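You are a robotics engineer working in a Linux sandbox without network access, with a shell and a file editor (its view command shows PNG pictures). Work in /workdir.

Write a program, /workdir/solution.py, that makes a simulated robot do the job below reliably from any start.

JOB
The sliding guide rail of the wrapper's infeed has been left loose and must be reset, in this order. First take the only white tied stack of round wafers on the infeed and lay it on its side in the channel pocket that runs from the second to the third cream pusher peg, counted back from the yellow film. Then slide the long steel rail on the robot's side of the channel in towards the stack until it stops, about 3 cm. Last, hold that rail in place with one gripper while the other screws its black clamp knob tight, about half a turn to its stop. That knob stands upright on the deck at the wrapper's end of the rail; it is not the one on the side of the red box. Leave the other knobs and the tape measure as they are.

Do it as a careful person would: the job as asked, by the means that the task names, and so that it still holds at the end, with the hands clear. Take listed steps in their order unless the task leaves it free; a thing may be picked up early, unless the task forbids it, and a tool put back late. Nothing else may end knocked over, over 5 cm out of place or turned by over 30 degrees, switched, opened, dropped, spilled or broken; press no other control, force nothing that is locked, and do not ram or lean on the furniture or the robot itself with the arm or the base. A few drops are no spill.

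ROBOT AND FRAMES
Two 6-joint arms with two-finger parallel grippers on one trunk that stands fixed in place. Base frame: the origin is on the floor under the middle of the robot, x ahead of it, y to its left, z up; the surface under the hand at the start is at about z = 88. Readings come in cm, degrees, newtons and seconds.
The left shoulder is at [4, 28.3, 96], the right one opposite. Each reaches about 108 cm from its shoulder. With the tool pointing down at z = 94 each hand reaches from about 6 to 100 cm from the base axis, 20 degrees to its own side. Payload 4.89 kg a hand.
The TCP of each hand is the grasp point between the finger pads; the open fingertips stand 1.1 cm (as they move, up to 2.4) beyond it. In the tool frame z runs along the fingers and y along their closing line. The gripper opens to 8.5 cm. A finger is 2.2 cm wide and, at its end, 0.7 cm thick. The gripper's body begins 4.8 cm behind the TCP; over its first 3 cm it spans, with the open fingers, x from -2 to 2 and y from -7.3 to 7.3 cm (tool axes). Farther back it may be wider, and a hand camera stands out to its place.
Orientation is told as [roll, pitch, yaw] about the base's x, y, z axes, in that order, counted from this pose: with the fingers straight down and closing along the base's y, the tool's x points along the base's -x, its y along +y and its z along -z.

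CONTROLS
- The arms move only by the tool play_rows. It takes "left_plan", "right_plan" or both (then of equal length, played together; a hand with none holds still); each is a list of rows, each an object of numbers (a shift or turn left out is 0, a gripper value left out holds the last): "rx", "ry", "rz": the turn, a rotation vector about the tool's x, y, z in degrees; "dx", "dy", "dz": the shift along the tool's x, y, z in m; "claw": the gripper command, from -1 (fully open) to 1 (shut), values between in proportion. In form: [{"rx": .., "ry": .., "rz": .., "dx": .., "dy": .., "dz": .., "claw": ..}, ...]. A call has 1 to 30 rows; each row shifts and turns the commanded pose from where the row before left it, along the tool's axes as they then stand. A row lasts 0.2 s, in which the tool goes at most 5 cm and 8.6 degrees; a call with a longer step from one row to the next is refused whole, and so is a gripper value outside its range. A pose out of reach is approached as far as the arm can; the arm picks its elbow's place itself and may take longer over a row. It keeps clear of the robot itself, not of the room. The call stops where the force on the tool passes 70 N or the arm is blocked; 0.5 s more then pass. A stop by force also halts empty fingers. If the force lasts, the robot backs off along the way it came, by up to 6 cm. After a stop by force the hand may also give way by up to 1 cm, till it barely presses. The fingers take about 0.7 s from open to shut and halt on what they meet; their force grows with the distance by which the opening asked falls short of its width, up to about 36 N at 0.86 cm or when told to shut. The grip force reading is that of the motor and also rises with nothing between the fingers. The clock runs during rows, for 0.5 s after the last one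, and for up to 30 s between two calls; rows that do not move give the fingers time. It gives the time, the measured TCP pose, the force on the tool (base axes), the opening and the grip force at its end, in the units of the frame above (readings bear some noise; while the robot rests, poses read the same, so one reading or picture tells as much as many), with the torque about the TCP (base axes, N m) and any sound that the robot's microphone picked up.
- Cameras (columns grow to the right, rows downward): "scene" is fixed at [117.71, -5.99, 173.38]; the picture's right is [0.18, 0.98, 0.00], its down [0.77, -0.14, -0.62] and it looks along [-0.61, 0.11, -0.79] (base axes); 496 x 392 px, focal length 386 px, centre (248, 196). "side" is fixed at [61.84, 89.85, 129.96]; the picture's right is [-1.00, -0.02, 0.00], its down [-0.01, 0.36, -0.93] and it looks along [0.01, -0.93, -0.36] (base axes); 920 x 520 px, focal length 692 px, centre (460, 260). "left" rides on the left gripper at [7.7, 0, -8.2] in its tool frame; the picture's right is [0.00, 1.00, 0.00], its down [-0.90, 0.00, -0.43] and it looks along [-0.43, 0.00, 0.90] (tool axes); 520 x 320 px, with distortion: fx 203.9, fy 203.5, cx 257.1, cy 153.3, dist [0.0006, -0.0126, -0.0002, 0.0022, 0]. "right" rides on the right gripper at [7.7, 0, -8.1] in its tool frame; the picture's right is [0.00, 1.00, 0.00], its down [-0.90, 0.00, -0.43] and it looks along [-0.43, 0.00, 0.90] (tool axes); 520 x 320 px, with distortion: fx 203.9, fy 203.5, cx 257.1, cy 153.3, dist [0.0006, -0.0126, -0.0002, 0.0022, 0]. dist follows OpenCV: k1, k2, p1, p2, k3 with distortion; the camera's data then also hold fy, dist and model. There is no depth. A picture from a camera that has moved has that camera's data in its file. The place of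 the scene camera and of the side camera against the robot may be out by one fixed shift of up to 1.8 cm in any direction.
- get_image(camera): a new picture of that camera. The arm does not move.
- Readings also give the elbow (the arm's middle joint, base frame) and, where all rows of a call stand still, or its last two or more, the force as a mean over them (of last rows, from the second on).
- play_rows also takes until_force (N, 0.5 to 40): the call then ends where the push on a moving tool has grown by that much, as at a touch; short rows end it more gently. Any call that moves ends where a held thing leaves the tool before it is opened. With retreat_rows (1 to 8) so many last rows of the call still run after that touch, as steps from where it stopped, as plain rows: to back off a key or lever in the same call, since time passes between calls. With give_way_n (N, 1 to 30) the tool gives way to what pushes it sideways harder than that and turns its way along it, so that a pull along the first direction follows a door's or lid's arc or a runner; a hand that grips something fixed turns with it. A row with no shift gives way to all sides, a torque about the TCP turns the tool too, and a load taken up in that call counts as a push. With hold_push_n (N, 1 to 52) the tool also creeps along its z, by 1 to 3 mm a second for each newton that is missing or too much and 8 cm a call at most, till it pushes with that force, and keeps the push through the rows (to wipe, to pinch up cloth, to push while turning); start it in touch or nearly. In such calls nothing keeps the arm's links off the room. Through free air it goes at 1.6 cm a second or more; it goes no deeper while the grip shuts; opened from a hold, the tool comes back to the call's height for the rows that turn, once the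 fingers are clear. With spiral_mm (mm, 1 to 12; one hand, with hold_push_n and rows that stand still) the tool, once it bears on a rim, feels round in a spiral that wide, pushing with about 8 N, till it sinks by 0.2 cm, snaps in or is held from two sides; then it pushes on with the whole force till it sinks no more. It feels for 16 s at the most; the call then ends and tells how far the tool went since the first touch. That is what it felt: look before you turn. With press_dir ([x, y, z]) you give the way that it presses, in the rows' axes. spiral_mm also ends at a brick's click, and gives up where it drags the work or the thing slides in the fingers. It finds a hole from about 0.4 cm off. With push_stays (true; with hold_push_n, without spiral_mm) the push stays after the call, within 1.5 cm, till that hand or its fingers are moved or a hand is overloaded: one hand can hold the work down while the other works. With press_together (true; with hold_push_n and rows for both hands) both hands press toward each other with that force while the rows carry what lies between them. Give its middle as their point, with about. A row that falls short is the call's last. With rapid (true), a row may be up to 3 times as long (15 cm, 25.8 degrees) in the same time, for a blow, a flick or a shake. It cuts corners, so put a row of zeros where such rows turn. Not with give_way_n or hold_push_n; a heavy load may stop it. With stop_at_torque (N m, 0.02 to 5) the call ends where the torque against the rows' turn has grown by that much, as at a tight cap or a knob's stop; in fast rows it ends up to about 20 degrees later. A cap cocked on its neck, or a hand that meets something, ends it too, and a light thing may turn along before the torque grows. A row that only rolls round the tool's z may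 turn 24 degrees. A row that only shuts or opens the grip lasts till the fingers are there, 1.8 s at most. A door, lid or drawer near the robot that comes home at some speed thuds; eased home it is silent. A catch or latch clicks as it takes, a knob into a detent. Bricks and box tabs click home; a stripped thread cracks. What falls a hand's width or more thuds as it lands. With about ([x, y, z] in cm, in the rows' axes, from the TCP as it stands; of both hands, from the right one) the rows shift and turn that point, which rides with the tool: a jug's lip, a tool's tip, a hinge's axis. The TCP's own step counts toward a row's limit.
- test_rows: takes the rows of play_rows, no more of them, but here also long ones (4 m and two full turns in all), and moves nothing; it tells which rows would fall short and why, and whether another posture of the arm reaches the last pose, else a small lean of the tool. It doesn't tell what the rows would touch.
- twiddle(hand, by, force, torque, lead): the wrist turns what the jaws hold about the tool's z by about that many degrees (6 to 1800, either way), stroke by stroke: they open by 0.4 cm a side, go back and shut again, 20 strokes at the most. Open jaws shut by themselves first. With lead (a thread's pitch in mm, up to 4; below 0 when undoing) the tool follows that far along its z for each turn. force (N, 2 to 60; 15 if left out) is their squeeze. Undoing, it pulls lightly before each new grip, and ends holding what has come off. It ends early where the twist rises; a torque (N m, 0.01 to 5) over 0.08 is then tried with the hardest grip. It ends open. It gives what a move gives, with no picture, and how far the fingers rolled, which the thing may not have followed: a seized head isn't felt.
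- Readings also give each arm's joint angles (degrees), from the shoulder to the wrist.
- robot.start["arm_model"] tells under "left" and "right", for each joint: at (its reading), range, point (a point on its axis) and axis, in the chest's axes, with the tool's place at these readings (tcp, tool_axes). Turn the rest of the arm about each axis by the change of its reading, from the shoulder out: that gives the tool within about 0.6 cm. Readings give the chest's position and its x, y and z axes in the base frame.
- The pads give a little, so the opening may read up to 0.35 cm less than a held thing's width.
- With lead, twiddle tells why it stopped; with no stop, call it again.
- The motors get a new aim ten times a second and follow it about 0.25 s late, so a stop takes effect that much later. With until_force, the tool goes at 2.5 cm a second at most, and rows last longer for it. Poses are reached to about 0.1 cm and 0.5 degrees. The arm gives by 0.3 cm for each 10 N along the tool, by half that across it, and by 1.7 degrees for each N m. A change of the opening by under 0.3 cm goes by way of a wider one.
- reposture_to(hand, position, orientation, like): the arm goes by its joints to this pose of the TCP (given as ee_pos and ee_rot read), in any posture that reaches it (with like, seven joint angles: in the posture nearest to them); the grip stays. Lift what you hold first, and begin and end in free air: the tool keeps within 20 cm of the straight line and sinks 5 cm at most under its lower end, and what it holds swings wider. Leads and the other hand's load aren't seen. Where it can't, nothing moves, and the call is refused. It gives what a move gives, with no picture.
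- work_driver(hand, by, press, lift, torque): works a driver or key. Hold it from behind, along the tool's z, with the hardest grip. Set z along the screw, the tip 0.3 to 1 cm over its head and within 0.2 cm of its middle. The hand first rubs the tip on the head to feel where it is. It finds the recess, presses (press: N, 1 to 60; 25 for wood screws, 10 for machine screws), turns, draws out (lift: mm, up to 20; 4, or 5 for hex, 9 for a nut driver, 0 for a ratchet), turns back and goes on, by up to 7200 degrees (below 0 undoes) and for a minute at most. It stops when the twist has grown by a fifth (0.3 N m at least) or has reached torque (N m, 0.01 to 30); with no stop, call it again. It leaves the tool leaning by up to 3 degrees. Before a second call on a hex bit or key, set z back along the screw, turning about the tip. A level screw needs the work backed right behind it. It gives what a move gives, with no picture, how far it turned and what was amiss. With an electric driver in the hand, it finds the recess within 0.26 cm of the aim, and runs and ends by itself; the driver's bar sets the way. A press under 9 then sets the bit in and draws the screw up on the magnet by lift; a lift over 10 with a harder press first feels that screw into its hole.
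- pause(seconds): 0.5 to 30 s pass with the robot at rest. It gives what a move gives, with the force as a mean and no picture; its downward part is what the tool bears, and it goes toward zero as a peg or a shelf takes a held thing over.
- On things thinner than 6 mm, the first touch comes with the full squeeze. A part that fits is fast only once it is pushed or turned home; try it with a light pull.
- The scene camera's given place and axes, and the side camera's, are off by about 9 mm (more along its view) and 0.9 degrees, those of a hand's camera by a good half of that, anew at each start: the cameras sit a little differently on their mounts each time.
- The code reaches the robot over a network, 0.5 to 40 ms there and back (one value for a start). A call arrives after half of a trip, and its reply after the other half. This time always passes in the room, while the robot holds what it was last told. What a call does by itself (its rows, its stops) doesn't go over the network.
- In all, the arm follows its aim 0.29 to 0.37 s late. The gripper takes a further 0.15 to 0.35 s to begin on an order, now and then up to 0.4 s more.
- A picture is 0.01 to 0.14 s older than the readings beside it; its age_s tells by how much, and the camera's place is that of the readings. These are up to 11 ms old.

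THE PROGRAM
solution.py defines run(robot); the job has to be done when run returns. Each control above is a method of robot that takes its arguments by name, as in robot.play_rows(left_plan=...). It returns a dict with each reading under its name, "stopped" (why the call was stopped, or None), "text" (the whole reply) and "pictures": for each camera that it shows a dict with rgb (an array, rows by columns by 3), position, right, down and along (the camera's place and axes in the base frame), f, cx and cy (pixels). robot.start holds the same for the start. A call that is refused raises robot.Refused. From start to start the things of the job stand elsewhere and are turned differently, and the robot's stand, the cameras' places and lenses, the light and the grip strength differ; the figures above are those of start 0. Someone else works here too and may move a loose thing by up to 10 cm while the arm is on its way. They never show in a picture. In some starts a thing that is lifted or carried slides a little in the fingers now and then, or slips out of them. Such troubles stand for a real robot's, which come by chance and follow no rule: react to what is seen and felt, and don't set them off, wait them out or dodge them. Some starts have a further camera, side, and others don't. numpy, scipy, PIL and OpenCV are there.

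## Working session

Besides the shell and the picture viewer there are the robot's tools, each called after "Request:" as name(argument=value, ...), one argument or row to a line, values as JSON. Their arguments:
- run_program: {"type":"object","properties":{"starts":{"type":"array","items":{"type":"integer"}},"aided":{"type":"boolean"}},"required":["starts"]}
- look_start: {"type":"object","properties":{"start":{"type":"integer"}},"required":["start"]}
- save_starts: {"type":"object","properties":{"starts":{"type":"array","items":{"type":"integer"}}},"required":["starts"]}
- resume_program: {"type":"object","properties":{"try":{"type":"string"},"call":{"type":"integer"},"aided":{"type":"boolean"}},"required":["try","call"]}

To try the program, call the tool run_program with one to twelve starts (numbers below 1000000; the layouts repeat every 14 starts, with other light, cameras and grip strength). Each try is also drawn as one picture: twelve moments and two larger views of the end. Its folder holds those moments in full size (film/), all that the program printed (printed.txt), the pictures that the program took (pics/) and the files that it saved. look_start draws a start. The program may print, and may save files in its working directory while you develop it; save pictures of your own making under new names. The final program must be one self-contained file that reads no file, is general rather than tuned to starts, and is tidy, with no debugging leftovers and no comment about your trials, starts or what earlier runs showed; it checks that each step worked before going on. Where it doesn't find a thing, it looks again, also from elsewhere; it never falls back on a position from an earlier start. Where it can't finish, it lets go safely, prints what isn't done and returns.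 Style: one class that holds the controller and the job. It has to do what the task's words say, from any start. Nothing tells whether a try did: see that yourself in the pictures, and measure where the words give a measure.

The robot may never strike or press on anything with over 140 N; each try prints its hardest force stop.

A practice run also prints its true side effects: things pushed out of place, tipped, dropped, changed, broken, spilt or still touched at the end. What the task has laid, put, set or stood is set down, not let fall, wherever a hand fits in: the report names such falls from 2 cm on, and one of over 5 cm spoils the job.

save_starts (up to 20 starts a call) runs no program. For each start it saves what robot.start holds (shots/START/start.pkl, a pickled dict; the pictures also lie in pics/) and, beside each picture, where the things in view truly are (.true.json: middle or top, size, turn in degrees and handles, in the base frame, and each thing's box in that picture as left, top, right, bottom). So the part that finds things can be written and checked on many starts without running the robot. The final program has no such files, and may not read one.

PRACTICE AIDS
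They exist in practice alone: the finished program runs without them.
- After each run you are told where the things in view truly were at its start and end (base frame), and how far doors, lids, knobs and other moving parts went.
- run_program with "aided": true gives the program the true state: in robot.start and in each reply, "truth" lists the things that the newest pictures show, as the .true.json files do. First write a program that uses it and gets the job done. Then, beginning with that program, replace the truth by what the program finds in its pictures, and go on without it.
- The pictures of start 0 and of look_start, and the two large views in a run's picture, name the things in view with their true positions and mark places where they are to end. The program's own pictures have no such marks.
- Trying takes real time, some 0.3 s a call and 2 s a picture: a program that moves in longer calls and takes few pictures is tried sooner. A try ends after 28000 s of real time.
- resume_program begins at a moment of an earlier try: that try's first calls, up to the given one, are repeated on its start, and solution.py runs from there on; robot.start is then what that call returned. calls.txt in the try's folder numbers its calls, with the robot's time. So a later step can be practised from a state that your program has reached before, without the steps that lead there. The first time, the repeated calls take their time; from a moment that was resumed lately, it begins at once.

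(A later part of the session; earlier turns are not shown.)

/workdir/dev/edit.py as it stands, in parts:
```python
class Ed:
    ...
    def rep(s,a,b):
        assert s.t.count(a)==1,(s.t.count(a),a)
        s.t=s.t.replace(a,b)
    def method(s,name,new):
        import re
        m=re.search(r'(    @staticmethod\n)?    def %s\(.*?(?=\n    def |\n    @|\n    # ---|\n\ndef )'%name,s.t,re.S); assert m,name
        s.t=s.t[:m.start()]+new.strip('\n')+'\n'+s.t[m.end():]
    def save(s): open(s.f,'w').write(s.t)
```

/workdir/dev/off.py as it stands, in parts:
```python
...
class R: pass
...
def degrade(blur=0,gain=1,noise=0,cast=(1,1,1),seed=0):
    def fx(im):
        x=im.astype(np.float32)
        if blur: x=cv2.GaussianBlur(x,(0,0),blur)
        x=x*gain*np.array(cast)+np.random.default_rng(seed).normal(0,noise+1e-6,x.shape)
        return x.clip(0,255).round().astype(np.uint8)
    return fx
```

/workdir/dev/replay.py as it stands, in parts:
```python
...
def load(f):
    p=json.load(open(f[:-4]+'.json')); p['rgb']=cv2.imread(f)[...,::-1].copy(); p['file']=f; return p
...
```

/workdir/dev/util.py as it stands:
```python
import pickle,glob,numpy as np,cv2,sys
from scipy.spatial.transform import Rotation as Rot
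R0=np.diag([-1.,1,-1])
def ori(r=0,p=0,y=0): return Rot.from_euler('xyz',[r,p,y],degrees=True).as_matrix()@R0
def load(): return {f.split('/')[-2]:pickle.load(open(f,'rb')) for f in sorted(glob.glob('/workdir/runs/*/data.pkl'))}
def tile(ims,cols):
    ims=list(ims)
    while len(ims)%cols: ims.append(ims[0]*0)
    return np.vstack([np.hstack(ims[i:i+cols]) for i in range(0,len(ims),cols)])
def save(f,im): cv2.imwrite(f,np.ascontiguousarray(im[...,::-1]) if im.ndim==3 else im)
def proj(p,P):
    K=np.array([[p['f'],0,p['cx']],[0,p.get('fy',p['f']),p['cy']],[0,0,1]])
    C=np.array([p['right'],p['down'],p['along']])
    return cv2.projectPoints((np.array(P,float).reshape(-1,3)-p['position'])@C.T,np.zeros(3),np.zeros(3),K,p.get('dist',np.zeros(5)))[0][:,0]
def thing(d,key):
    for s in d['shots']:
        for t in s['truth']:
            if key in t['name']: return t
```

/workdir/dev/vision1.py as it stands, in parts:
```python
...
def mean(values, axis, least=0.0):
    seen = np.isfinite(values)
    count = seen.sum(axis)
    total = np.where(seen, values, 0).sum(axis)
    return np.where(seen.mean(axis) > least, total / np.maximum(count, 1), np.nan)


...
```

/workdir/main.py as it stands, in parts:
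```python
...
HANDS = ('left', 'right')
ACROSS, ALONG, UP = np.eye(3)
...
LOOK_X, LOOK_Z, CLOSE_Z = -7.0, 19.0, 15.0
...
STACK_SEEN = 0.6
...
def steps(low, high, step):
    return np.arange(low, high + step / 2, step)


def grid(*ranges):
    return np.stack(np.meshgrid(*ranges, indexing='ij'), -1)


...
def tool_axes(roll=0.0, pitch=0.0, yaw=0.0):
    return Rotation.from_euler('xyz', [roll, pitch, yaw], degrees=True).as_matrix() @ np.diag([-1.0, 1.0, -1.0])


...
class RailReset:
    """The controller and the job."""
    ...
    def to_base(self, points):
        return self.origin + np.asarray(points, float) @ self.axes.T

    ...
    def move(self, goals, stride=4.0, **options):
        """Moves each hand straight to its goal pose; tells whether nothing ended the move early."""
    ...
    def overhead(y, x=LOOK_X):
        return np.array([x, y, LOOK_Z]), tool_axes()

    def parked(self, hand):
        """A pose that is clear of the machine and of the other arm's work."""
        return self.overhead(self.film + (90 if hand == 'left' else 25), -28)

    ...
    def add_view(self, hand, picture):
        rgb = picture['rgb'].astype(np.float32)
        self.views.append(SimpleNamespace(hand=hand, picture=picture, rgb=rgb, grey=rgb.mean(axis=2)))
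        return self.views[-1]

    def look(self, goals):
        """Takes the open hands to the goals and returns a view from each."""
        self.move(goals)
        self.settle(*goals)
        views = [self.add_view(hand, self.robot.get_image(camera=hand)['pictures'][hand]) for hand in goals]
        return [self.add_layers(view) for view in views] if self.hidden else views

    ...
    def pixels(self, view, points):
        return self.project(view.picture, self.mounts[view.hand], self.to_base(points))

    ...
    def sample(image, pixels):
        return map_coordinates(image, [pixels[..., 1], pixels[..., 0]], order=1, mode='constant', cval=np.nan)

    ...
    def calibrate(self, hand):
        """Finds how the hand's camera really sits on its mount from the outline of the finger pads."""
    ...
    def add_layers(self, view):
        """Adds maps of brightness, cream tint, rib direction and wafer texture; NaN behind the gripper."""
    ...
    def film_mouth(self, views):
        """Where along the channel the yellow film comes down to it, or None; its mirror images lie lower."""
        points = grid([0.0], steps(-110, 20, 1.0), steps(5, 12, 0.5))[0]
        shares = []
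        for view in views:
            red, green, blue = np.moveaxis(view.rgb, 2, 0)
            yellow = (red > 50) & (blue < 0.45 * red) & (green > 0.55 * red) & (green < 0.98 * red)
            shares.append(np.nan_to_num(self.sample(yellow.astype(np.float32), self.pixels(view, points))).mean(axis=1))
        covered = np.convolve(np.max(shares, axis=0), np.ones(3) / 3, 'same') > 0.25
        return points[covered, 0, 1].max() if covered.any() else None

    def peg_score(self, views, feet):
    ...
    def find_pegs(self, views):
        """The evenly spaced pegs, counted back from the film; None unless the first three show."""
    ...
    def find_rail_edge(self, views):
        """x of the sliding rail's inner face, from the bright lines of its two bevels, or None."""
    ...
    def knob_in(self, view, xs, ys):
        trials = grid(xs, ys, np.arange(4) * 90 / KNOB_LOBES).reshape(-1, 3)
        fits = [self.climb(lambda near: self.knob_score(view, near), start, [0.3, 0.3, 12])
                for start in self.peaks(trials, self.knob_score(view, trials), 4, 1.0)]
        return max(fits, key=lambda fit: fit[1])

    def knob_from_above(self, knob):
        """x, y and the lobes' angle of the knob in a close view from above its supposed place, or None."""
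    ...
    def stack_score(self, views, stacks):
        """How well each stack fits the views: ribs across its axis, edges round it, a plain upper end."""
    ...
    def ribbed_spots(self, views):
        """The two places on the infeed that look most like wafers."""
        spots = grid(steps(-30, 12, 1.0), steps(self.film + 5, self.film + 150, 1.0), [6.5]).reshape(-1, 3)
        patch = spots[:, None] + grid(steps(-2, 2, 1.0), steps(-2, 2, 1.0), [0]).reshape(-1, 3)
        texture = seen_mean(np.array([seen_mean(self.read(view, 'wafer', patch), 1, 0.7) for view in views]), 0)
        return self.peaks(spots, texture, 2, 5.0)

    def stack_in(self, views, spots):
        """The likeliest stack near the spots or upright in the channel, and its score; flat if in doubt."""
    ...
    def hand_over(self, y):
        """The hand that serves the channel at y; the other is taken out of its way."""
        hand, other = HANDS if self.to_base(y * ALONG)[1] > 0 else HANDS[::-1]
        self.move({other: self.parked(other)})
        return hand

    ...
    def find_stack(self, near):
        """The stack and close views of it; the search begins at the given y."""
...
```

View /tmp/m.png

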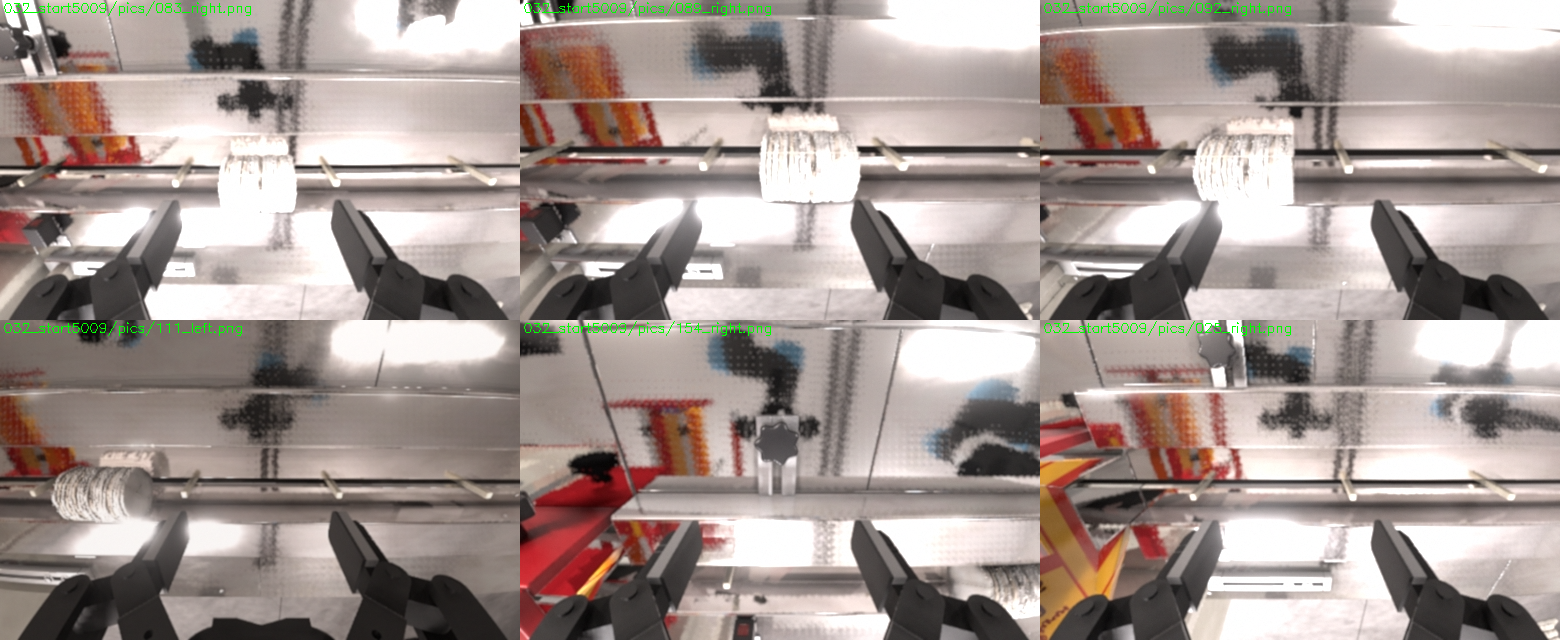

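```bash
cd /workdir
cat > dev/evburn.py <<'E'
import sys; sys.path.insert(0,'/workdir/dev')
from off import *
ims=[]
for pat in ('020_start11[2-7]','032_*'):
  for f in sorted(glob.glob('/workdir/runs/%s/data2.pkl'%pat)):
    d=pickle.load(open(f,'rb')); r=R(); r.start=d['start']
    T={t['name']:t for s in d['shots'][::-1] for t in s['truth']}; k=T['head clamp knob']['centre']
    out=[]
    for gain in (1,None):
        j=RailReset(r); j.xc,j.yk=k[0]+17.2,k[1]
        g=gain or 480/np.median(d['start']['pictures']['right']['rgb']); fx=degrade(gain=g)
        def pic(p,h): return dict(p,rgb=fx(p['rgb'])) if h=='right' else p
        for h in HANDS: j.add_view(h,pic(d['start']['pictures'][h],h))
        vs=[]
        for s in d['shots']:
            v=j.add_view(s['cam'],pic(s['pic'],s['cam'])); v.tag=s['tag']; vs.append(v)
        keep=j.views; j.views=keep[:2]+[v for v in vs if 'survey' in v.tag]
        for h in HANDS: j.calibrate(h)
        for v in vs: j.add_layers(v)
        j.origin=np.array([j.xc,0,88.]); j.film=j.yk-18; j.pegs=j.yk-6+21.5*np.arange(8); j.rail_edge=-7.0
        film=j.film_mouth([v for v in vs if 'find_film' in v.tag])
        ov=[v for v in vs if 'survey/overviews' in v.tag or v.tag.startswith('survey/look')][:4]
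        pegs=j.find_pegs(ov); edge=j.find_rail_edge(ov)
        res=[]
        for v in vs:
            if 'knob' in v.tag:
                if 'above' in v.tag:
                    j.look=lambda goals,v=v:[v]; kn=j.knob_from_above(np.array([-17.2,j.yk]))
                    res.append(None if kn is None else np.round(kn-[-17.2,j.yk,0],1).tolist())
                    if not gain and len(ims)<24: u=j.pixels(v,[-17.2,j.yk,3.6]).astype(int); ims.append(cv2.resize(v.picture['rgb'][u[1]-40:u[1]+40,u[0]-40:u[0]+40],None,fx=2,fy=2))
                else:
                    kn,sc=j.knob_in(v,steps(-19.5,-15,0.2),steps(j.pegs[0]+2,j.pegs[1]+8,0.2)); res.append((np.round(kn[:2]-[-17.2,j.yk],1).tolist(),round(float(sc),2)))
        print(f.split('/')[-2],'%.1f'%g,j.mounts['right'][:3],film and film-j.yk,None if pegs is None else round(pegs[0]-j.yk,1),edge and round(edge,1),res)
cv2.imwrite('/tmp/m.png',np.vstack([np.hstack(ims[i:i+8]) for i in range(0,24,8)])[...,::-1])
E
python dev/evburn.py 2>&1 | cut -c1-220
```

```text
/workdir/main.py:69: RuntimeWarning: Mean of empty slice.
  return np.where(seen.mean(axis) > least, total / np.maximum(seen.sum(axis), 1), np.nan)
numpy/_core/_methods.py:144: RuntimeWarning: invalid value encountered in scalar divide
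  ret = ret.dtype.type(ret / rcount)
Traceback (most recent call last):
  File "/workdir/dev/evburn.py", line 23, in <module>
    pegs=j.find_pegs(ov); edge=j.find_rail_edge(ov)
  File "/workdir/main.py", line 379, in find_pegs
    pegs = chains[np.interp(chains[:, :5], ys, score).sum(axis=1).argmax()]
                  ~~~~~~~~~^^^^^^^^^^^^^^^^^^^^^^^^^^
ValueError: object of too small depth for desired array
```

View /tmp/m.png

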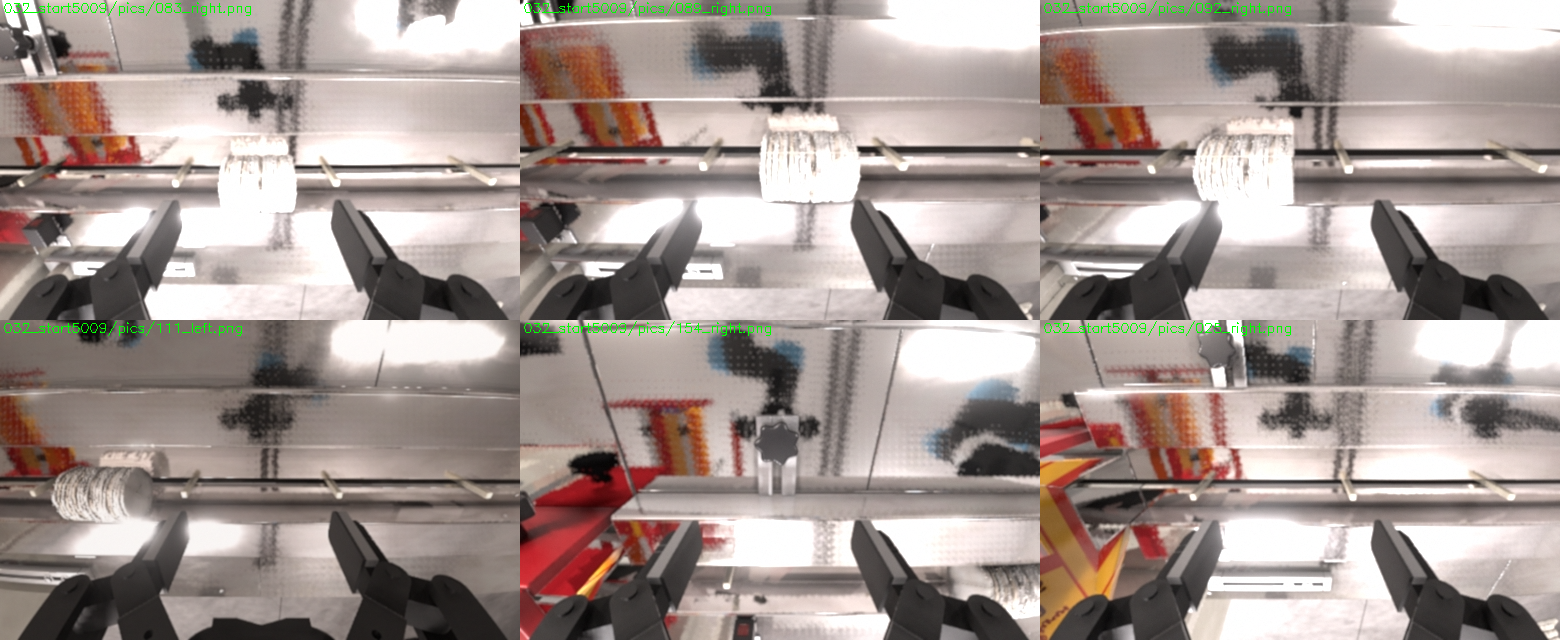

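```bash
cd /workdir && python - <<'E'
import pickle
for r in ('020_start112','032_start5078'):
    d=pickle.load(open('runs/%s/data2.pkl'%r,'rb')); print([s['tag'] for s in d['shots']][:12])
E
sed -i "s#ov=\[v for v in vs if .*#ov=[v for v in vs if 'survey' in v.tag and 'find_' not in v.tag][:4]#" dev/evburn.py; python dev/evburn.py 2>&1 | cut -c1-220
```

```text
['survey/find_channel/look', 'survey/find_channel/look', 'survey/find_channel/look', 'survey/find_channel/look', 'survey/find_film/look', 'survey/find_film/look', '_run_code/survey/look', '_run_code/survey/look', '_run_code/survey/look', '_run_code/survey/look', '_run_code/find_knob/look', 'find_knob/knob_from_above/look']
['survey/find_channel/look', 'survey/find_channel/look', 'survey/find_channel/look', 'survey/find_channel/look', 'survey/find_film/look', 'survey/find_film/look', 'survey/overviews/look', 'survey/overviews/look', 'survey/overviews/look', 'survey/overviews/look', '_run_code/find_knob/look', 'find_knob/knob_from_above/look']
020_start112 1.0 [-0.1  -0.14 -0.54] -18.0 -6.1 -7.0 [([-0.0, 0.1], 0.36), [-0.0, -0.1, -23.6], [-0.0, -0.0, 11.9], [-0.0, 0.0, 11.9]]
020_start112 4.3 [-0.11 -0.1  -0.4 ] None None -7.1 [([-0.1, 0.1], 0.27), [0.0, -0.0, -21.4], [-0.1, -0.0, 12.8], [-0.1, 0.0, 12.6]]
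020_start113 1.0 [ 0.22  0.64 -0.18] -18.0 -6.0 -6.9 [([0.0, 0.0], 0.5), [0.0, -0.1, -20.3], [-0.1, -0.0, 11.4], [0.1, -0.1, 11.4]]
020_start113 4.9 [ 0.23  0.66 -0.08] None None -6.9 [([-0.1, 0.0], 0.37), [-0.0, -0.1, -17.8], [-0.1, -0.0, 11.1], [-0.1, -0.0, 10.7]]
020_start114 1.0 [0.21 0.34 0.5 ] -17.0 -5.7 -7.2 [([-0.5, 0.6], 0.32), [-0.1, -0.0, -22.3], [-0.0, -0.1, 11.3], [-0.0, -0.0, 11.4]]
020_start114 4.9 [0.19 0.4  0.54] -18.0 None -7.2 [([-2.4, 4.6], 0.18), [-0.2, -0.0, -21.4], [-0.2, -0.1, 12.4], [-0.2, -0.0, 12.0]]
020_start115 1.0 [0.23 0.25 0.67] -17.0 None -7.0 [([-0.3, 0.9], 0.34), [-0.1, 0.0, -21.0], [-0.0, 0.0, 11.1], [-0.0, -0.0, 10.6]]
020_start115 4.8 [0.38 0.01 2.17] -15.0 None -7.0 [([1.1, 6.9], 0.15), None, None, None]
020_start116 1.0 [ 0.47 -0.39 -1.  ] -18.0 -6.0 -7.0 [([-0.5, 0.5], 0.33), [-0.0, -0.1, -24.7], [-0.1, -0.0, 12.4], [-0.0, -0.0, 12.0]]
020_start116 4.7 [-0.35  1.04  0.14] None None None [([1.7, -0.2], 0.2), None, None, None]
020_start117 1.0 [-0.03 -0.61  0.93] -18.0 -6.0 -7.0 [([-0.1, 0.2], 0.3), [0.0, -0.0, -22.6], [0.0, -0.0, 12.0], [-0.1, -0.0, 11.8]]
020_start117 5.7 [-0.03 -0.6   1.01] None None -7.0 [([-0.1, 0.1], 0.26), [0.0, -0.0, -24.1], [-0.1, 0.0, 12.9], [-0.1, -0.0, 12.6]]
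032_start154 1.0 [0.08 0.41 0.52] -17.0 None -7.0 [([-0.3, 0.6], 0.37), [-0.1, -0.0, -24.1], [-0.1, -0.1, 10.6], [-0.1, 0.0, 10.1]]
032_start154 4.3 [0.07 0.44 0.65] None None -7.0 [([-0.3, 0.4], 0.14), [-0.2, 0.0, -24.0], None, [-0.2, 0.0, 8.9]]
032_start5009 1.0 [ 0.06 -0.27  0.29] -18.0 -6.0 -7.0 [([-0.3, 0.7], 0.37), [-0.1, -0.0, -19.8], [-0.1, -0.0, 12.2], [-0.1, -0.0, 12.0]]
032_start5009 3.0 [-0.76  1.19  1.56] None None -7.0 [([-2.3, -3.1], 0.12), None, None, None]
032_start5073 1.0 [ 0.48  0.03 -0.76] -18.0 -6.1 -7.0 [([-0.5, 0.6], 0.27), [0.0, -0.0, -20.9], [0.0, -0.1, 11.5], [0.0, -0.1, 11.9]]
032_start5073 6.6 [-0.99  1.17 -1.31] -22.0 None -7.0 [([1.5, 2.1], 0.16), None, None, None]
032_start5078 1.0 [ 0.03 -0.05 -0.56] -17.0 -5.9 -7.0 [([-0.0, 0.0], 0.33), [0.0, -0.1, -22.6], [0.0, -0.1, 12.5], [-0.0, -0.1, 12.1]]
032_start5078 4.1 [ 0.03 -0.02 -0.49] -21.0 None -7.1 [([-0.1, 0.1], 0.23), [-0.1, -0.0, -23.7], [-0.1, -0.0, 13.1], [-0.1, -0.0, 12.7]]
```

```bash
cd /workdir && sed -i "s#for gain in (1,None):#for target in map(float,sys.argv[1:]):#; s#g=gain or 480/#gain=0; g=target/#; s#^cv2.imwrite.*##" dev/evburn.py; python dev/evburn.py 180 260 2>&1 | cut -c1-190
```

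```text
020_start112 1.6 [-0.09 -0.14 -0.54] -18.0 -6.1 -7.0 [([-0.0, 0.1], 0.36), [-0.0, -0.1, -23.7], [-0.0, -0.0, 11.9], [-0.0, 0.0, 12.0]]
020_start112 2.3 [-0.1  -0.14 -0.51] -17.0 -6.0 -7.1 [([-0.1, 0.1], 0.36), [-0.1, -0.1, -23.5], [-0.1, -0.0, 11.8], [-0.1, 0.0, 11.9]]
020_start113 1.9 [ 0.22  0.65 -0.21] -18.0 -6.1 -6.9 [([-0.0, -0.0], 0.5), [-0.0, -0.1, -20.2], [-0.1, -0.0, 11.5], [0.1, -0.1, 11.5]]
020_start113 2.7 [ 0.22  0.66 -0.19] -17.0 -6.0 -6.9 [([-0.0, -0.0], 0.51), [-0.0, -0.1, -20.3], [-0.1, -0.0, 11.4], [0.0, -0.1, 11.3]]
020_start114 1.8 [0.21 0.34 0.5 ] -17.0 -5.7 -7.2 [([-0.5, 0.6], 0.31), [-0.1, -0.0, -22.3], [-0.1, -0.1, 11.3], [-0.1, -0.0, 11.5]]
020_start114 2.7 [0.18 0.34 0.5 ] -17.0 None -7.2 [([-0.5, 0.6], 0.27), [-0.1, -0.0, -22.1], [-0.1, -0.1, 11.4], [-0.1, 0.0, 11.6]]
020_start115 1.8 [0.23 0.24 0.67] -17.0 None -7.0 [([-0.3, 0.9], 0.34), [-0.1, 0.0, -21.0], [-0.0, 0.0, 11.1], [-0.1, -0.0, 10.6]]
020_start115 2.6 [0.24 0.24 0.75] -17.0 None -7.0 [([-0.3, 1.0], 0.3), [-0.1, 0.1, -21.0], [-0.1, 0.1, 10.8], [-0.1, 0.0, 10.4]]
020_start116 1.7 [ 0.48 -0.4  -0.98] -17.0 -6.0 -7.0 [([-0.3, 0.7], 0.33), [-0.0, -0.1, -24.7], [-0.1, -0.0, 12.4], [-0.1, -0.1, 12.2]]
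020_start116 2.5 [ 0.48 -0.42 -0.92] -17.0 None -7.0 [([-0.4, 0.8], 0.32), [-0.1, -0.0, -24.8], [-0.1, 0.0, 12.4], [-0.1, -0.0, 12.0]]
020_start117 2.1 [-0.04 -0.61  0.92] -17.0 -6.0 -7.0 [([-0.1, 0.1], 0.29), [0.0, -0.0, -22.6], [0.0, -0.0, 12.1], [-0.1, -0.0, 11.9]]
020_start117 3.1 [-0.02 -0.58  0.92] -46.0 -6.2 -7.1 [([-0.1, 0.1], 0.29), [-0.0, -0.0, -22.9], [-0.0, -0.1, 12.4], [-0.1, 0.0, 12.0]]
032_start154 1.6 [0.1  0.41 0.52] -17.0 None -7.1 [([-0.4, 0.6], 0.38), [-0.1, -0.0, -24.3], [-0.1, -0.1, 10.5], [-0.2, 0.0, 10.0]]
032_start154 2.3 [0.1  0.44 0.53] -16.0 None -7.1 [([-0.4, 0.8], 0.34), [-0.2, -0.0, -24.3], [-0.1, -0.0, 10.1], [-0.2, 0.1, 9.5]]
032_start5009 1.1 [ 0.06 -0.27  0.29] -17.0 -6.0 -7.0 [([-0.3, 0.7], 0.37), [-0.1, -0.0, -19.8], [-0.1, -0.0, 12.3], [-0.1, -0.0, 12.0]]
032_start5009 1.6 [ 0.07 -0.26  0.36] -17.0 -5.9 -7.0 [([-0.3, 0.8], 0.34), [-0.0, -0.0, -19.7], [-0.1, -0.0, 12.0], [-0.1, -0.0, 11.9]]
032_start5073 2.5 [ 0.45  0.02 -0.75] -18.0 None -7.1 [([0.1, 0.9], 0.21), [-0.0, -0.1, -21.0], [-0.1, -0.1, 12.1], [-0.0, -0.1, 11.9]]
032_start5073 3.6 [ 0.46  0.02 -0.73] -18.0 None -7.0 [([-0.5, 0.7], 0.17), [-0.0, -0.1, -21.0], [-0.1, -0.1, 12.3], [-0.0, -0.1, 12.1]]
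032_start5078 1.6 [ 0.05 -0.05 -0.56] -17.0 -6.0 -7.1 [([-0.3, 0.8], 0.32), [-0.0, -0.1, -22.7], [-0.0, -0.1, 12.4], [-0.0, -0.1, 12.1]]
032_start5078 2.2 [ 0.02 -0.05 -0.54] -17.0 None -7.1 [([-0.4, 0.7], 0.32), [-0.0, -0.1, -22.8], [-0.0, -0.1, 12.4], [-0.1, -0.1, 12.1]]
```

```bash
cd /workdir && cat > dev/evpeg.py <<'E'
import sys; sys.path.insert(0,'/workdir/dev')
from off import *
from multiprocessing import Pool
def survey_sets():
    return sorted(glob.glob('/workdir/runs/016_*/data2.pkl')+glob.glob('/workdir/runs/020_*/data2.pkl')+glob.glob('/workdir/runs/024_*/data2.pkl')+glob.glob('/workdir/runs/032_*/data2.pkl'))
def load(f,target=0,cls=RailReset,hand='right'):
    d=pickle.load(open(f,'rb')); r=R(); r.start=d['start']
    T={t['name']:t for s in d['shots'][::-1] for t in s['truth']}; k=T['head clamp knob']['centre']
    j=cls(r); j.xc,j.yk=k[0]+17.2,k[1]
    fx=degrade(gain=target/np.median(d['start']['pictures'][hand]['rgb']) if target else 1)
    def pic(p,h): return dict(p,rgb=fx(p['rgb'])) if h==hand else p
    for h in HANDS: j.add_view(h,pic(d['start']['pictures'][h],h))
    vs=[]
    for s in d['shots']:
        if 'survey' in s['tag']:
            v=j.add_view(s['cam'],pic(s['pic'],s['cam'])); v.tag=s['tag']; vs.append(v)
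    for h in HANDS: j.calibrate(h)
    for v in vs: j.add_layers(v)
    j.origin=np.array([j.xc,0,88.]); j.film=j.yk-18; j.pegs=j.yk-6+21.5*np.arange(8); j.rail_edge=-7.0
    return j,[v for v in vs if 'find_film' in v.tag],[v for v in vs if 'find_' not in v.tag]
def one(f):
    j,fv,ov=load(f,float(sys.argv[1]))
    ys=(j.pegs[:5,None]+steps(-.3,.3,.1))
    s=np.nan_to_num(j.peg_score(ov[:4],ys[...,None]*ALONG)).max(1)
    s2=np.nan_to_num(j.peg_score(ov,ys[...,None]*ALONG)).max(1)
    per=np.array([j.peg_score([v],j.pegs[:3,None]*ALONG) for v in ov]).T
    return '%s %s %s'%(f.split('/')[-2],s,'' if len(ov)==4 else 'ALL %s\n%s'%(s2,per))
if __name__=='__main__':
    with Pool(2) as P: print('\n'.join(P.map(one,survey_sets(),1)))
E
python dev/evpeg.py 0 2>&1 | cut -c1-190
```

```text
016_start100 [0.62 0.77 0.79 0.7  0.09] 
016_start101 [0.59 0.77 0.67 0.61 0.42] 
016_start102 [0.66 0.74 0.68 0.64 0.77] 
016_start103 [0.63 0.74 0.63 0.7  0.67] 
016_start104 [0.51 0.72 0.71 0.61 0.13] 
016_start105 [0.49 0.77 0.73 0.71 0.25] 
016_start106 [0.49 0.84 0.74 0.73 0.75] 
016_start107 [0.46 0.8  0.66 0.65 0.74] 
016_start108 [0.65 0.69 0.54 0.43 0.73] 
016_start109 [0.47 0.78 0.63 0.6  0.38] 
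016_start98 [0.44 0.82 0.73 0.7  0.19] 
016_start99 [0.56 0.76 0.73 0.64 0.65] 
020_start112 [0.65 0.69 0.62 0.51 0.17] 
020_start113 [0.76 0.8  0.68 0.67 0.74] 
020_start114 [0.39 0.89 0.74 0.65 0.19] 
020_start115 [0.   0.82 0.71 0.7  0.43] 
020_start116 [0.58 0.79 0.69 0.62 0.8 ] 
020_start117 [0.72 0.76 0.69 0.62 0.8 ] 
020_start118 [0.65 0.77 0.65 0.62 0.14] 
020_start119 [0.13 0.72 0.7  0.63 0.14] ALL [0.75 0.75 0.72 0.65 0.24]
[[ nan  nan  nan  nan  nan  nan  nan 0.5 ]
 [ nan  nan  nan 0.68  nan 0.62  nan 0.74]
 [ nan 0.78 0.71 0.61  nan 0.81 0.71 0.69]]
020_start120 [0.54 0.87 0.6  0.51 0.7 ] 
020_start121 [0.58 0.79 0.72 0.63 0.72] 
020_start122 [0.67 0.66 0.49 0.39 0.66] 
020_start123 [0.62 0.82 0.8  0.76 0.31] 
024_start120 [0.59 0.86 0.64 0.54 0.69] 
024_start141 [0.47 0.78 0.75 0.81 0.69] 
024_start147 [0.68 0.87 0.73 0.75 0.15] 
032_start154 [0.   0.83 0.65 0.61 0.23] ALL [0.46 0.68 0.67 0.64 0.29]
[[ nan  nan  nan  nan  nan  nan  nan 0.39]
 [ nan  nan  nan 0.82  nan 0.34  nan 0.79]
 [ nan 0.78 0.55 0.49  nan 0.74 0.64 0.66]]
032_start5009 [0.52 0.63 0.62 0.66 0.37] 
032_start5073 [0.41 0.93 0.61 0.53 0.62] 
032_start5078 [0.57 0.77 0.71 0.45 0.8 ] 
```

```bash
cd /workdir && cat dev/edit.py; python - <<'E'
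import sys; sys.path.insert(0,'dev')
from edit import Ed
e=Ed()
e.rep("return self.overhead(self.film + (90 if hand == 'left' else 25), -28)","return self.overhead(self.film + (110 if hand == 'left' else 25), -28)")
e.method('hand_over','''    def hand_over(self, y, stand_in=False):
        """The hand that serves the channel at y, or else its stand-in; the other is taken out of its way."""
        hand, other = HANDS if (self.to_base(y * ALONG)[1] > 0) != stand_in else HANDS[::-1]
        self.move({other: self.parked(other)})
        return hand
''')
e.method('look_closely','''    def look_down(self, x, y, stations, stand_in):
        """Views from the stations over a place; a stand-in leans over from its own side, its camera on top."""
        y = np.clip(y, self.pegs[1], self.pegs[4 if stand_in else -1])
        hand, tool = self.hand_over(y, stand_in), tool_axes()
        if stand_in:
            side = 1 if hand == 'left' else -1
            x, y, tool = x - 3, y + 6 * side, tool_axes(pitch=45, yaw=135 * side)
        self.move({hand: (np.array([x, y, LOOK_Z]), tool)})
        return [self.look({hand: (np.array([x, y + offset, z]), tool)})[0] for offset, z in stations]
''')
e.method('find_stack','''    def find_stack(self, near):
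        """The stack and close views of it; the search begins at the given y and tries both hands' cameras."""
        gaps = self.pegs[1:6] + 10
        for x, ys, stand_in in ((LOOK_X, [near], False), (LOOK_X, [near], True), (LOOK_X, gaps, False),
                                (LOOK_X, gaps[:3], True), (LOOK_X - 14, gaps, False)):
            for y in ys:
                views = self.look_down(x, y, HIGH_VIEW, stand_in)
                stack, score = self.stack_in(views, self.ribbed_spots(views))
                for _ in range(2 if score > STACK_SEEN / 2 else 0):
                    guess = stack
                    views = self.look_down(min(guess[0] - 1, LOOK_X + 4), guess[1], CLOSE_VIEWS, stand_in)
                    stack, score = self.stack_in(views, [guess])
                    if score < STACK_SEEN:
                        break
                    if np.linalg.norm(stack[:2] - guess[:2]) < 2.5:
                        return stack, views
        raise RuntimeError('the wafer stack was not found')
''')
e.rep("LOOK_X, LOOK_Z, CLOSE_Z = -7.0, 19.0, 15.0\n","LOOK_X, LOOK_Z = -7.0, 19.0\nHIGH_VIEW, CLOSE_VIEWS = ((0.0, LOOK_Z),), ((-4.0, 15.0), (4.0, 15.0))\n")
e.rep("""        if grasp:
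            place, tool, _ = grasp
""","""        if grasp and views[0].hand == hand:
            place, tool, _ = grasp
""")
e.rep("""            if score < STACK_SEEN or moved > 1.2 or abs(again[3] - stack[3]) > 12:
""","""            least = STACK_SEEN * self.stack_score(views, stack[None])[0]
            if score < least or moved > 1.2 or abs(again[3] - stack[3]) > 12:
""")
e.rep("hand, redo = views[0].hand, False","hand, redo = self.hand_over(stack[1]), False")
e.save()
E
cat > dev/evfilm.py <<'E'
import sys; sys.path.insert(0,'/workdir/dev')
from evpeg import *
def film(j,views,b,g):
    points = grid([0.0], steps(-110, 20, 1.0), steps(5, 12, 0.5))[0]; shares=[]
    for view in views:
        red, green, blue = np.moveaxis(view.rgb, 2, 0)
        yellow = (red > 50) & (blue < b * red) & (green > 0.55 * red) & (green < g * red)
        shares.append(np.nan_to_num(j.sample(yellow.astype(np.float32), j.pixels(view, points))).mean(axis=1))
    covered = np.convolve(np.max(shares, axis=0), np.ones(3) / 3, 'same') > 0.25
    return round(points[covered, 0, 1].max()-j.yk) if covered.any() else 0
def two(f):
    out=[]
    for t in (0,260,480):
        j,fv,ov=load(f,t); out.append([film(j,fv,b,g) for b,g in ((.45,.98),(.45,1.03),(.55,1.03))])
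    return out
if __name__=='__main__':
    with Pool(2) as P: r=np.array(P.map(two,survey_sets(),1))
    for t in range(3):
        for v in range(3): print(t,v,dict(zip(*[x.tolist() for x in np.unique(r[:,t,v],return_counts=True)])))
E
python dev/evfilm.py
```

```text
class Ed:
    def __init__(s,f='/workdir/main.py'): s.f=f; s.t=open(f).read()
    def rep(s,a,b):
        assert s.t.count(a)==1,(s.t.count(a),a)
        s.t=s.t.replace(a,b)
    def method(s,name,new):
        import re
        m=re.search(r'(    @staticmethod\n)?    def %s\(.*?(?=\n    def |\n    @|\n    # ---|\n\ndef )'%name,s.t,re.S); assert m,name
        s.t=s.t[:m.start()]+new.strip('\n')+'\n'+s.t[m.end():]
    def save(s): open(s.f,'w').write(s.t)
0 0 {-19: 1, -18: 14, -17: 14, -16: 2}
0 1 {-19: 1, -18: 14, -17: 14, -16: 2}
0 2 {-18: 10, -17: 18, -16: 2, -6: 1}
1 0 {-46: 1, -34: 1, -20: 1, -18: 4, -17: 17, -16: 5, -15: 1, 0: 1}
1 1 {-18: 5, -17: 17, -16: 8, -15: 1}
1 2 {-18: 2, -17: 16, -16: 10, -7: 2, -5: 1}
2 0 {-22: 1, -21: 1, -18: 1, -17: 1, -15: 1, -14: 1, 0: 25}
2 1 {-25: 1, -24: 1, -22: 2, -19: 2, -18: 1, -17: 4, -16: 4, -15: 1, -14: 1, 0: 14}
2 2 {-25: 1, -23: 1, -22: 1, -21: 3, -20: 2, -18: 1, -17: 4, -16: 6, -15: 3, -14: 5, -8: 1, -6: 1, -4: 1, 0: 1}
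```

```bash
cd /workdir && sed -i 's/(green < 0.98 \* red)/(green < 1.03 * red)/' main.py
cat > dev/burn_hook.py <<'E'


BURN_HAND, BURN_TO = 'left', 480
_plain_view = RailReset.add_view


def _burnt_view(self, hand, picture):
    median = np.median(self.robot.start['pictures'][hand]['rgb'])
    if hand == BURN_HAND and median < 200:
        picture = dict(picture, rgb=(picture['rgb'] * (BURN_TO / median)).clip(0, 254).astype(np.uint8))
    return _plain_view(self, hand, picture)


RailReset.add_view = _burnt_view
E
cat main.py dev/hooks.py dev/burn_hook.py > solution.py; python -c "import solution"
```

```text
(no output)
```

Request:
run_program(
  starts=[157,5001,5010,5002],
  aided=true,
)

```text
start 157: the program ran to its end; ended at 340 s after 217 calls; force stops 0; side effects: none; picture: runs/033_start157/film.png
truly, at the start (base frame, cm): fanned tied wafer stack middle [83.6, 37.8, 91.7], turned 93.0 degrees; head feed pocket top [85.0, -8.7, 88.0], turned -90.0 degrees; sliding guide rail middle [74.7, 41.2, 90.3], slid to 3.0 (shut 0.0, open 3.0); head clamp knob middle [67.8, -35.0, 90.6], turned to 170.0 degrees (shut 0.0, open 180.0); tape measure middle [45.4, 35.0, 91.3], turned -90.0 degrees; chain pusher middle [85.0, -19.5, 88.2], slid to -0.0 (shut -10.4, open 0.4); heater switch middle [50.0, -61.0, 94.1], turned to 60.0 degrees (shut 0.0, open 60.0)
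truly, at the end (base frame, cm): fanned tied wafer stack middle [85.0, -8.7, 91.6], turned 90.0 degrees; head feed pocket top [85.0, -8.7, 88.0], turned -90.0 degrees; sliding guide rail middle [77.7, 41.2, 90.3], slid to -0.0 (shut 0.0, open 3.0); head clamp knob middle [67.8, -35.0, 90.6], turned to 0.0 degrees (shut 0.0, open 180.0); tape measure middle [45.4, 35.0, 91.3], turned -90.0 degrees; chain pusher middle [85.0, -19.5, 88.2], slid to -0.0 (shut -10.4, open 0.4); chain pusher middle [85.0, 66.5, 88.2], slid to -0.0 (shut -10.4, open 0.4); chain pusher middle [85.0, 45.0, 88.2], slid to -0.0 (shut -10.4, open 0.4); chain pusher middle [85.0, -41.0, 88.2], slid to -0.0 (shut -10.4, open 0.4); heater switch middle [50.0, -61.0, 94.1], turned to 60.0 degrees (shut 0.0, open 60.0); start button middle [41.0, -60.0, 93.7], slid to -0.0 (shut 0.0, open 0.5); former width knob middle [73.6, -60.0, 94.0], turned to 0.0 degrees (shut 0.0, open 270.0); former cheek middle [80.4, -59.3, 92.4], slid to 0.0 (shut 0.0, open 1.2); chain pusher middle [85.0, 2.0, 88.2], slid to -0.0 (shut -10.4, open 0.4)
truly, parts that move: sliding guide rail slides from 0 (shut) to 30 (open) mm: 30 at the start, -0 to 30 on the way, -0 at the end; head clamp knob turns from 0 (shut) to 180 (open) degrees: 170 at the start, -0 to 170 on the way, 0 at the end; chain pusher slides from -104 (shut) to 4 (open) mm: -0 at the start, -0 to -0 on the way, -0 at the end; heater switch turns from 0 (shut) to 60 (open) degrees: 60 at the start, 60 to 60 on the way, 60 at the end; chain carrier slides from -1008 (shut) to 1104 (open) mm: 0 at the start, 0 to 0 on the way, 0 at the end; chain carrier slides from -1438 (shut) to 675 (open) mm: 0 at the start, 0 to 0 on the way, 0 at the end; chain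 carrier slides from -1104 (shut) to 1008 (open) mm: 0 at the start, 0 to 0 on the way, 0 at the end; chain carrier slides from -1320 (shut) to 793 (open) mm: 0 at the start, 0 to 0 on the way, 0 at the end
Done.

start 5001: the program ran to its end; ended at 415 s after 279 calls; force stops 2, the hardest at 91 N; side effects: none; picture: runs/033_start5001/film.png
truly, at the start (base frame, cm): fanned tied wafer stack middle [83.6, 37.8, 91.7], turned 93.0 degrees; head feed pocket top [85.0, -8.7, 88.0], turned -90.0 degrees; sliding guide rail middle [74.7, 41.2, 90.3], slid to 3.0 (shut 0.0, open 3.0); head clamp knob middle [67.8, -35.0, 90.6], turned to 170.0 degrees (shut 0.0, open 180.0); tape measure middle [45.4, 35.0, 91.3], turned -90.0 degrees; chain pusher middle [85.0, -19.5, 88.2], slid to -0.0 (shut -10.4, open 0.4)
truly, at the end (base frame, cm): fanned tied wafer stack middle [84.9, -8.5, 91.6], turned 90.0 degrees; head feed pocket top [85.0, -8.7, 88.0], turned -90.0 degrees; sliding guide rail middle [77.7, 41.2, 90.3], slid to 0.0 (shut 0.0, open 3.0); head clamp knob middle [67.8, -35.0, 90.6], turned to -0.0 degrees (shut 0.0, open 180.0); tape measure middle [45.4, 35.0, 91.3], turned -90.0 degrees; chain pusher middle [85.0, -19.5, 88.2], slid to -0.0 (shut -10.4, open 0.4); chain pusher middle [85.0, 66.5, 88.2], slid to -0.0 (shut -10.4, open 0.4); chain pusher middle [85.0, 45.0, 88.2], slid to -0.0 (shut -10.4, open 0.4); chain pusher middle [85.0, -41.0, 88.2], slid to -0.0 (shut -10.4, open 0.4); heater switch middle [50.0, -61.0, 94.1], turned to 60.0 degrees (shut 0.0, open 60.0); start button middle [41.0, -60.0, 93.7], slid to -0.0 (shut 0.0, open 0.5); former width knob middle [73.6, -60.0, 94.0], turned to 0.0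 degrees (shut 0.0, open 270.0); chain carrier middle [85.5, 54.6, 79.4], slid to 0.0 (shut -79.3, open 132.0); chain carrier middle [85.4, -31.4, 79.4], slid to 0.0 (shut -165.3, open 46.0); chain carrier middle [85.4, -19.5, 79.4], slid to 0.0 (shut -153.4, open 57.8); chain carrier middle [85.4, -41.0, 79.4], slid to 0.0 (shut -175.0, open 36.3)
truly, parts that move: sliding guide rail slides from 0 (shut) to 30 (open) mm: 30 at the start, -0 to 30 on the way, 0 at the end; head clamp knob turns from 0 (shut) to 180 (open) degrees: 170 at the start, -0 to 170 on the way, -0 at the end; chain pusher slides from -104 (shut) to 4 (open) mm: -0 at the start, -0 to -0 on the way, -0 at the end; chain carrier slides from -1438 (shut) to 675 (open) mm: 0 at the start, 0 to 0 on the way, 0 at the end; chain carrier slides from -1104 (shut) to 1008 (open) mm: 0 at the start, 0 to 0 on the way, 0 at the end; chain carrier slides from -1320 (shut) to 793 (open) mm: 0 at the start, 0 to 0 on the way, 0 at the end; chain carrier slides from -1534 (shut) to 578 (open) mm: 0 at the start, 0 to 0 on the way, 0 at the end; chain carrier slides from -1223 (shut) to 890 (open) mm: 0 at the start, 0 to 0 on the way, 0 at the end
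Done.

start 5010: the program ran to its end; ended at 345 s after 216 calls; force stops 0; side effects: none; picture: runs/033_start5010/film.png
truly, at the start (base frame, cm): fanned tied wafer stack middle [73.2, 19.4, 91.7], turned 99.0 degrees; head feed pocket top [75.0, -18.7, 88.0], turned -90.0 degrees; sliding guide rail middle [64.7, 31.3, 90.3], slid to 3.0 (shut 0.0, open 3.0); head clamp knob middle [57.8, -45.0, 90.6], turned to 170.0 degrees (shut 0.0, open 180.0); tape measure middle [35.6, 24.4, 91.3], turned -94.0 degrees; chain pusher middle [75.0, -29.5, 88.2], slid to -0.0 (shut -10.4, open 0.4); chain pusher middle [75.0, 13.5, 88.2], slid to -0.0 (shut -10.4, open 0.4); chain pusher middle [75.0, -8.0, 88.2], slid to -0.0 (shut -10.4, open 0.4); chain pusher middle [75.0, -51.0, 88.2], slid to -0.0 (shut -10.4, open 0.4)
truly, at the end (base frame, cm): fanned tied wafer stack middle [75.1, -19.1, 91.6], turned 90.0 degrees; head feed pocket top [75.0, -18.7, 88.0], turned -90.0 degrees; sliding guide rail middle [67.7, 31.3, 90.3], slid to -0.0 (shut 0.0, open 3.0); head clamp knob middle [57.8, -45.0, 90.6], turned to 0.0 degrees (shut 0.0, open 180.0); tape measure middle [35.6, 24.4, 91.3], turned -94.0 degrees; chain pusher middle [75.0, -29.5, 88.2], slid to -0.0 (shut -10.4, open 0.4); chain pusher middle [75.0, 56.5, 88.2], slid to -0.0 (shut -10.4, open 0.4); chain pusher middle [75.0, 35.0, 88.2], slid to -0.0 (shut -10.4, open 0.4); chain pusher middle [75.0, -51.0, 88.2], slid to -0.0 (shut -10.4, open 0.4); heater switch middle [40.0, -71.0, 94.1], turned to 60.0 degrees (shut 0.0, open 60.0); start button middle [31.0, -70.0, 93.7], slid to -0.0 (shut 0.0, open 0.5); former width knob middle [63.7, -70.0, 94.0], turned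 to 0.0 degrees (shut 0.0, open 270.0); former cheek middle [70.4, -69.3, 92.4], slid to 0.0 (shut 0.0, open 1.2); chain pusher middle [75.0, -8.0, 88.2], slid to -0.0 (shut -10.4, open 0.4)
truly, parts that move: sliding guide rail slides from 0 (shut) to 30 (open) mm: 30 at the start, -0 to 30 on the way, -0 at the end; head clamp knob turns from 0 (shut) to 180 (open) degrees: 170 at the start, -0 to 170 on the way, 0 at the end; chain pusher slides from -104 (shut) to 4 (open) mm: -0 at the start, -0 to -0 on the way, -0 at the end; chain carrier slides from -1320 (shut) to 793 (open) mm: 0 at the start, 0 to 0 on the way, 0 at the end; chain carrier slides from -890 (shut) to 1223 (open) mm: 0 at the start, 0 to 0 on the way, 0 at the end; chain carrier slides from -1008 (shut) to 1104 (open) mm: 0 at the start, 0 to 0 on the way, 0 at the end; chain carrier slides from -1223 (shut) to 890 (open) mm: 0 at the start, 0 to 0 on the way, 0 at the end; chain carrier slides from -1438 (shut) to 675 (open) mm: 0 at the start, 0 to 0 on the way, 0 at the end
Done.

start 5002: the program ran to its end; ended at 241 s after 160 calls; force stops 0; side effects: none; picture: runs/033_start5002/film.png
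truly, at the start (base frame, cm): fanned tied wafer stack middle [78.1, 24.0, 91.7], turned 9.0 degrees; head feed pocket top [80.0, -13.7, 88.0], turned -90.0 degrees; sliding guide rail middle [69.7, 36.2, 90.3], slid to 3.0 (shut 0.0, open 3.0); head clamp knob middle [62.8, -40.0, 90.6], turned to 170.0 degrees (shut 0.0, open 180.0); tape measure middle [47.0, 20.7, 91.3], turned -90.0 degrees; chain pusher middle [80.0, -24.5, 88.2], slid to -0.0 (shut -10.4, open 0.4)
truly, at the end (base frame, cm): fanned tied wafer stack middle [80.0, -13.7, 91.6], turned 90.0 degrees; head feed pocket top [80.0, -13.7, 88.0], turned -90.0 degrees; sliding guide rail middle [72.7, 36.2, 90.3], slid to 0.0 (shut 0.0, open 3.0); head clamp knob middle [62.8, -40.0, 90.6], turned to -0.0 degrees (shut 0.0, open 180.0); chain pusher middle [80.0, -24.5, 88.2], slid to -0.0 (shut -10.4, open 0.4); chain pusher middle [80.0, 61.5, 88.2], slid to -0.0 (shut -10.4, open 0.4); tape measure middle [47.0, 20.7, 91.3], turned -90.0 degrees; chain pusher middle [80.0, -46.0, 88.2], slid to -0.0 (shut -10.4, open 0.4); chain pusher middle [80.0, 40.0, 88.2], slid to -0.0 (shut -10.4, open 0.4); heater switch middle [45.0, -66.0, 94.1], turned to 60.0 degrees (shut 0.0, open 60.0); start button middle [36.0, -65.0, 93.7], slid to -0.0 (shut 0.0, open 0.5); former width knob middle [68.6, -65.0, 94.0], turned to 0.0 degrees (shut 0.0, open 270.0); chain carrier middle [80.4, -46.0, 79.4], slid to 0.0 (shut -175.0, open 36.3); former cheek middle [75.4, -64.3, 92.4], slid to 0.0 (shut 0.0, open 1.2); chain carrier middle [80.4, -14.9, 79.4], slid to 0.0 (shut -143.8, open 67.5); chain pusher middle [80.0, -3.0, 88.2], slid to -0.0 (shut -10.4, open 0.4)
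truly, parts that move: sliding guide rail slides from 0 (shut) to 30 (open) mm: 30 at the start, -0 to 30 on the way, 0 at the end; head clamp knob turns from 0 (shut) to 180 (open) degrees: 170 at the start, -0 to 170 on the way, -0 at the end; chain pusher slides from -104 (shut) to 4 (open) mm: -0 at the start, -0 to -0 on the way, -0 at the end; chain carrier slides from -1008 (shut) to 1104 (open) mm: 0 at the start, 0 to 0 on the way, 0 at the end; chain carrier slides from -1320 (shut) to 793 (open) mm: 0 at the start, 0 to 0 on the way, 0 at the end; chain carrier slides from -1438 (shut) to 675 (open) mm: 0 at the start, 0 to 0 on the way, 0 at the end; chain pusher slides from -4 (shut) to 104 (open) mm: -0 at the start, -0 to -0 on the way, -0 at the end; chain carrier slides from -1223 (shut) to 890 (open) mm: 0 at the start, 0 to 0 on the way, 0 at the end
Done.
```

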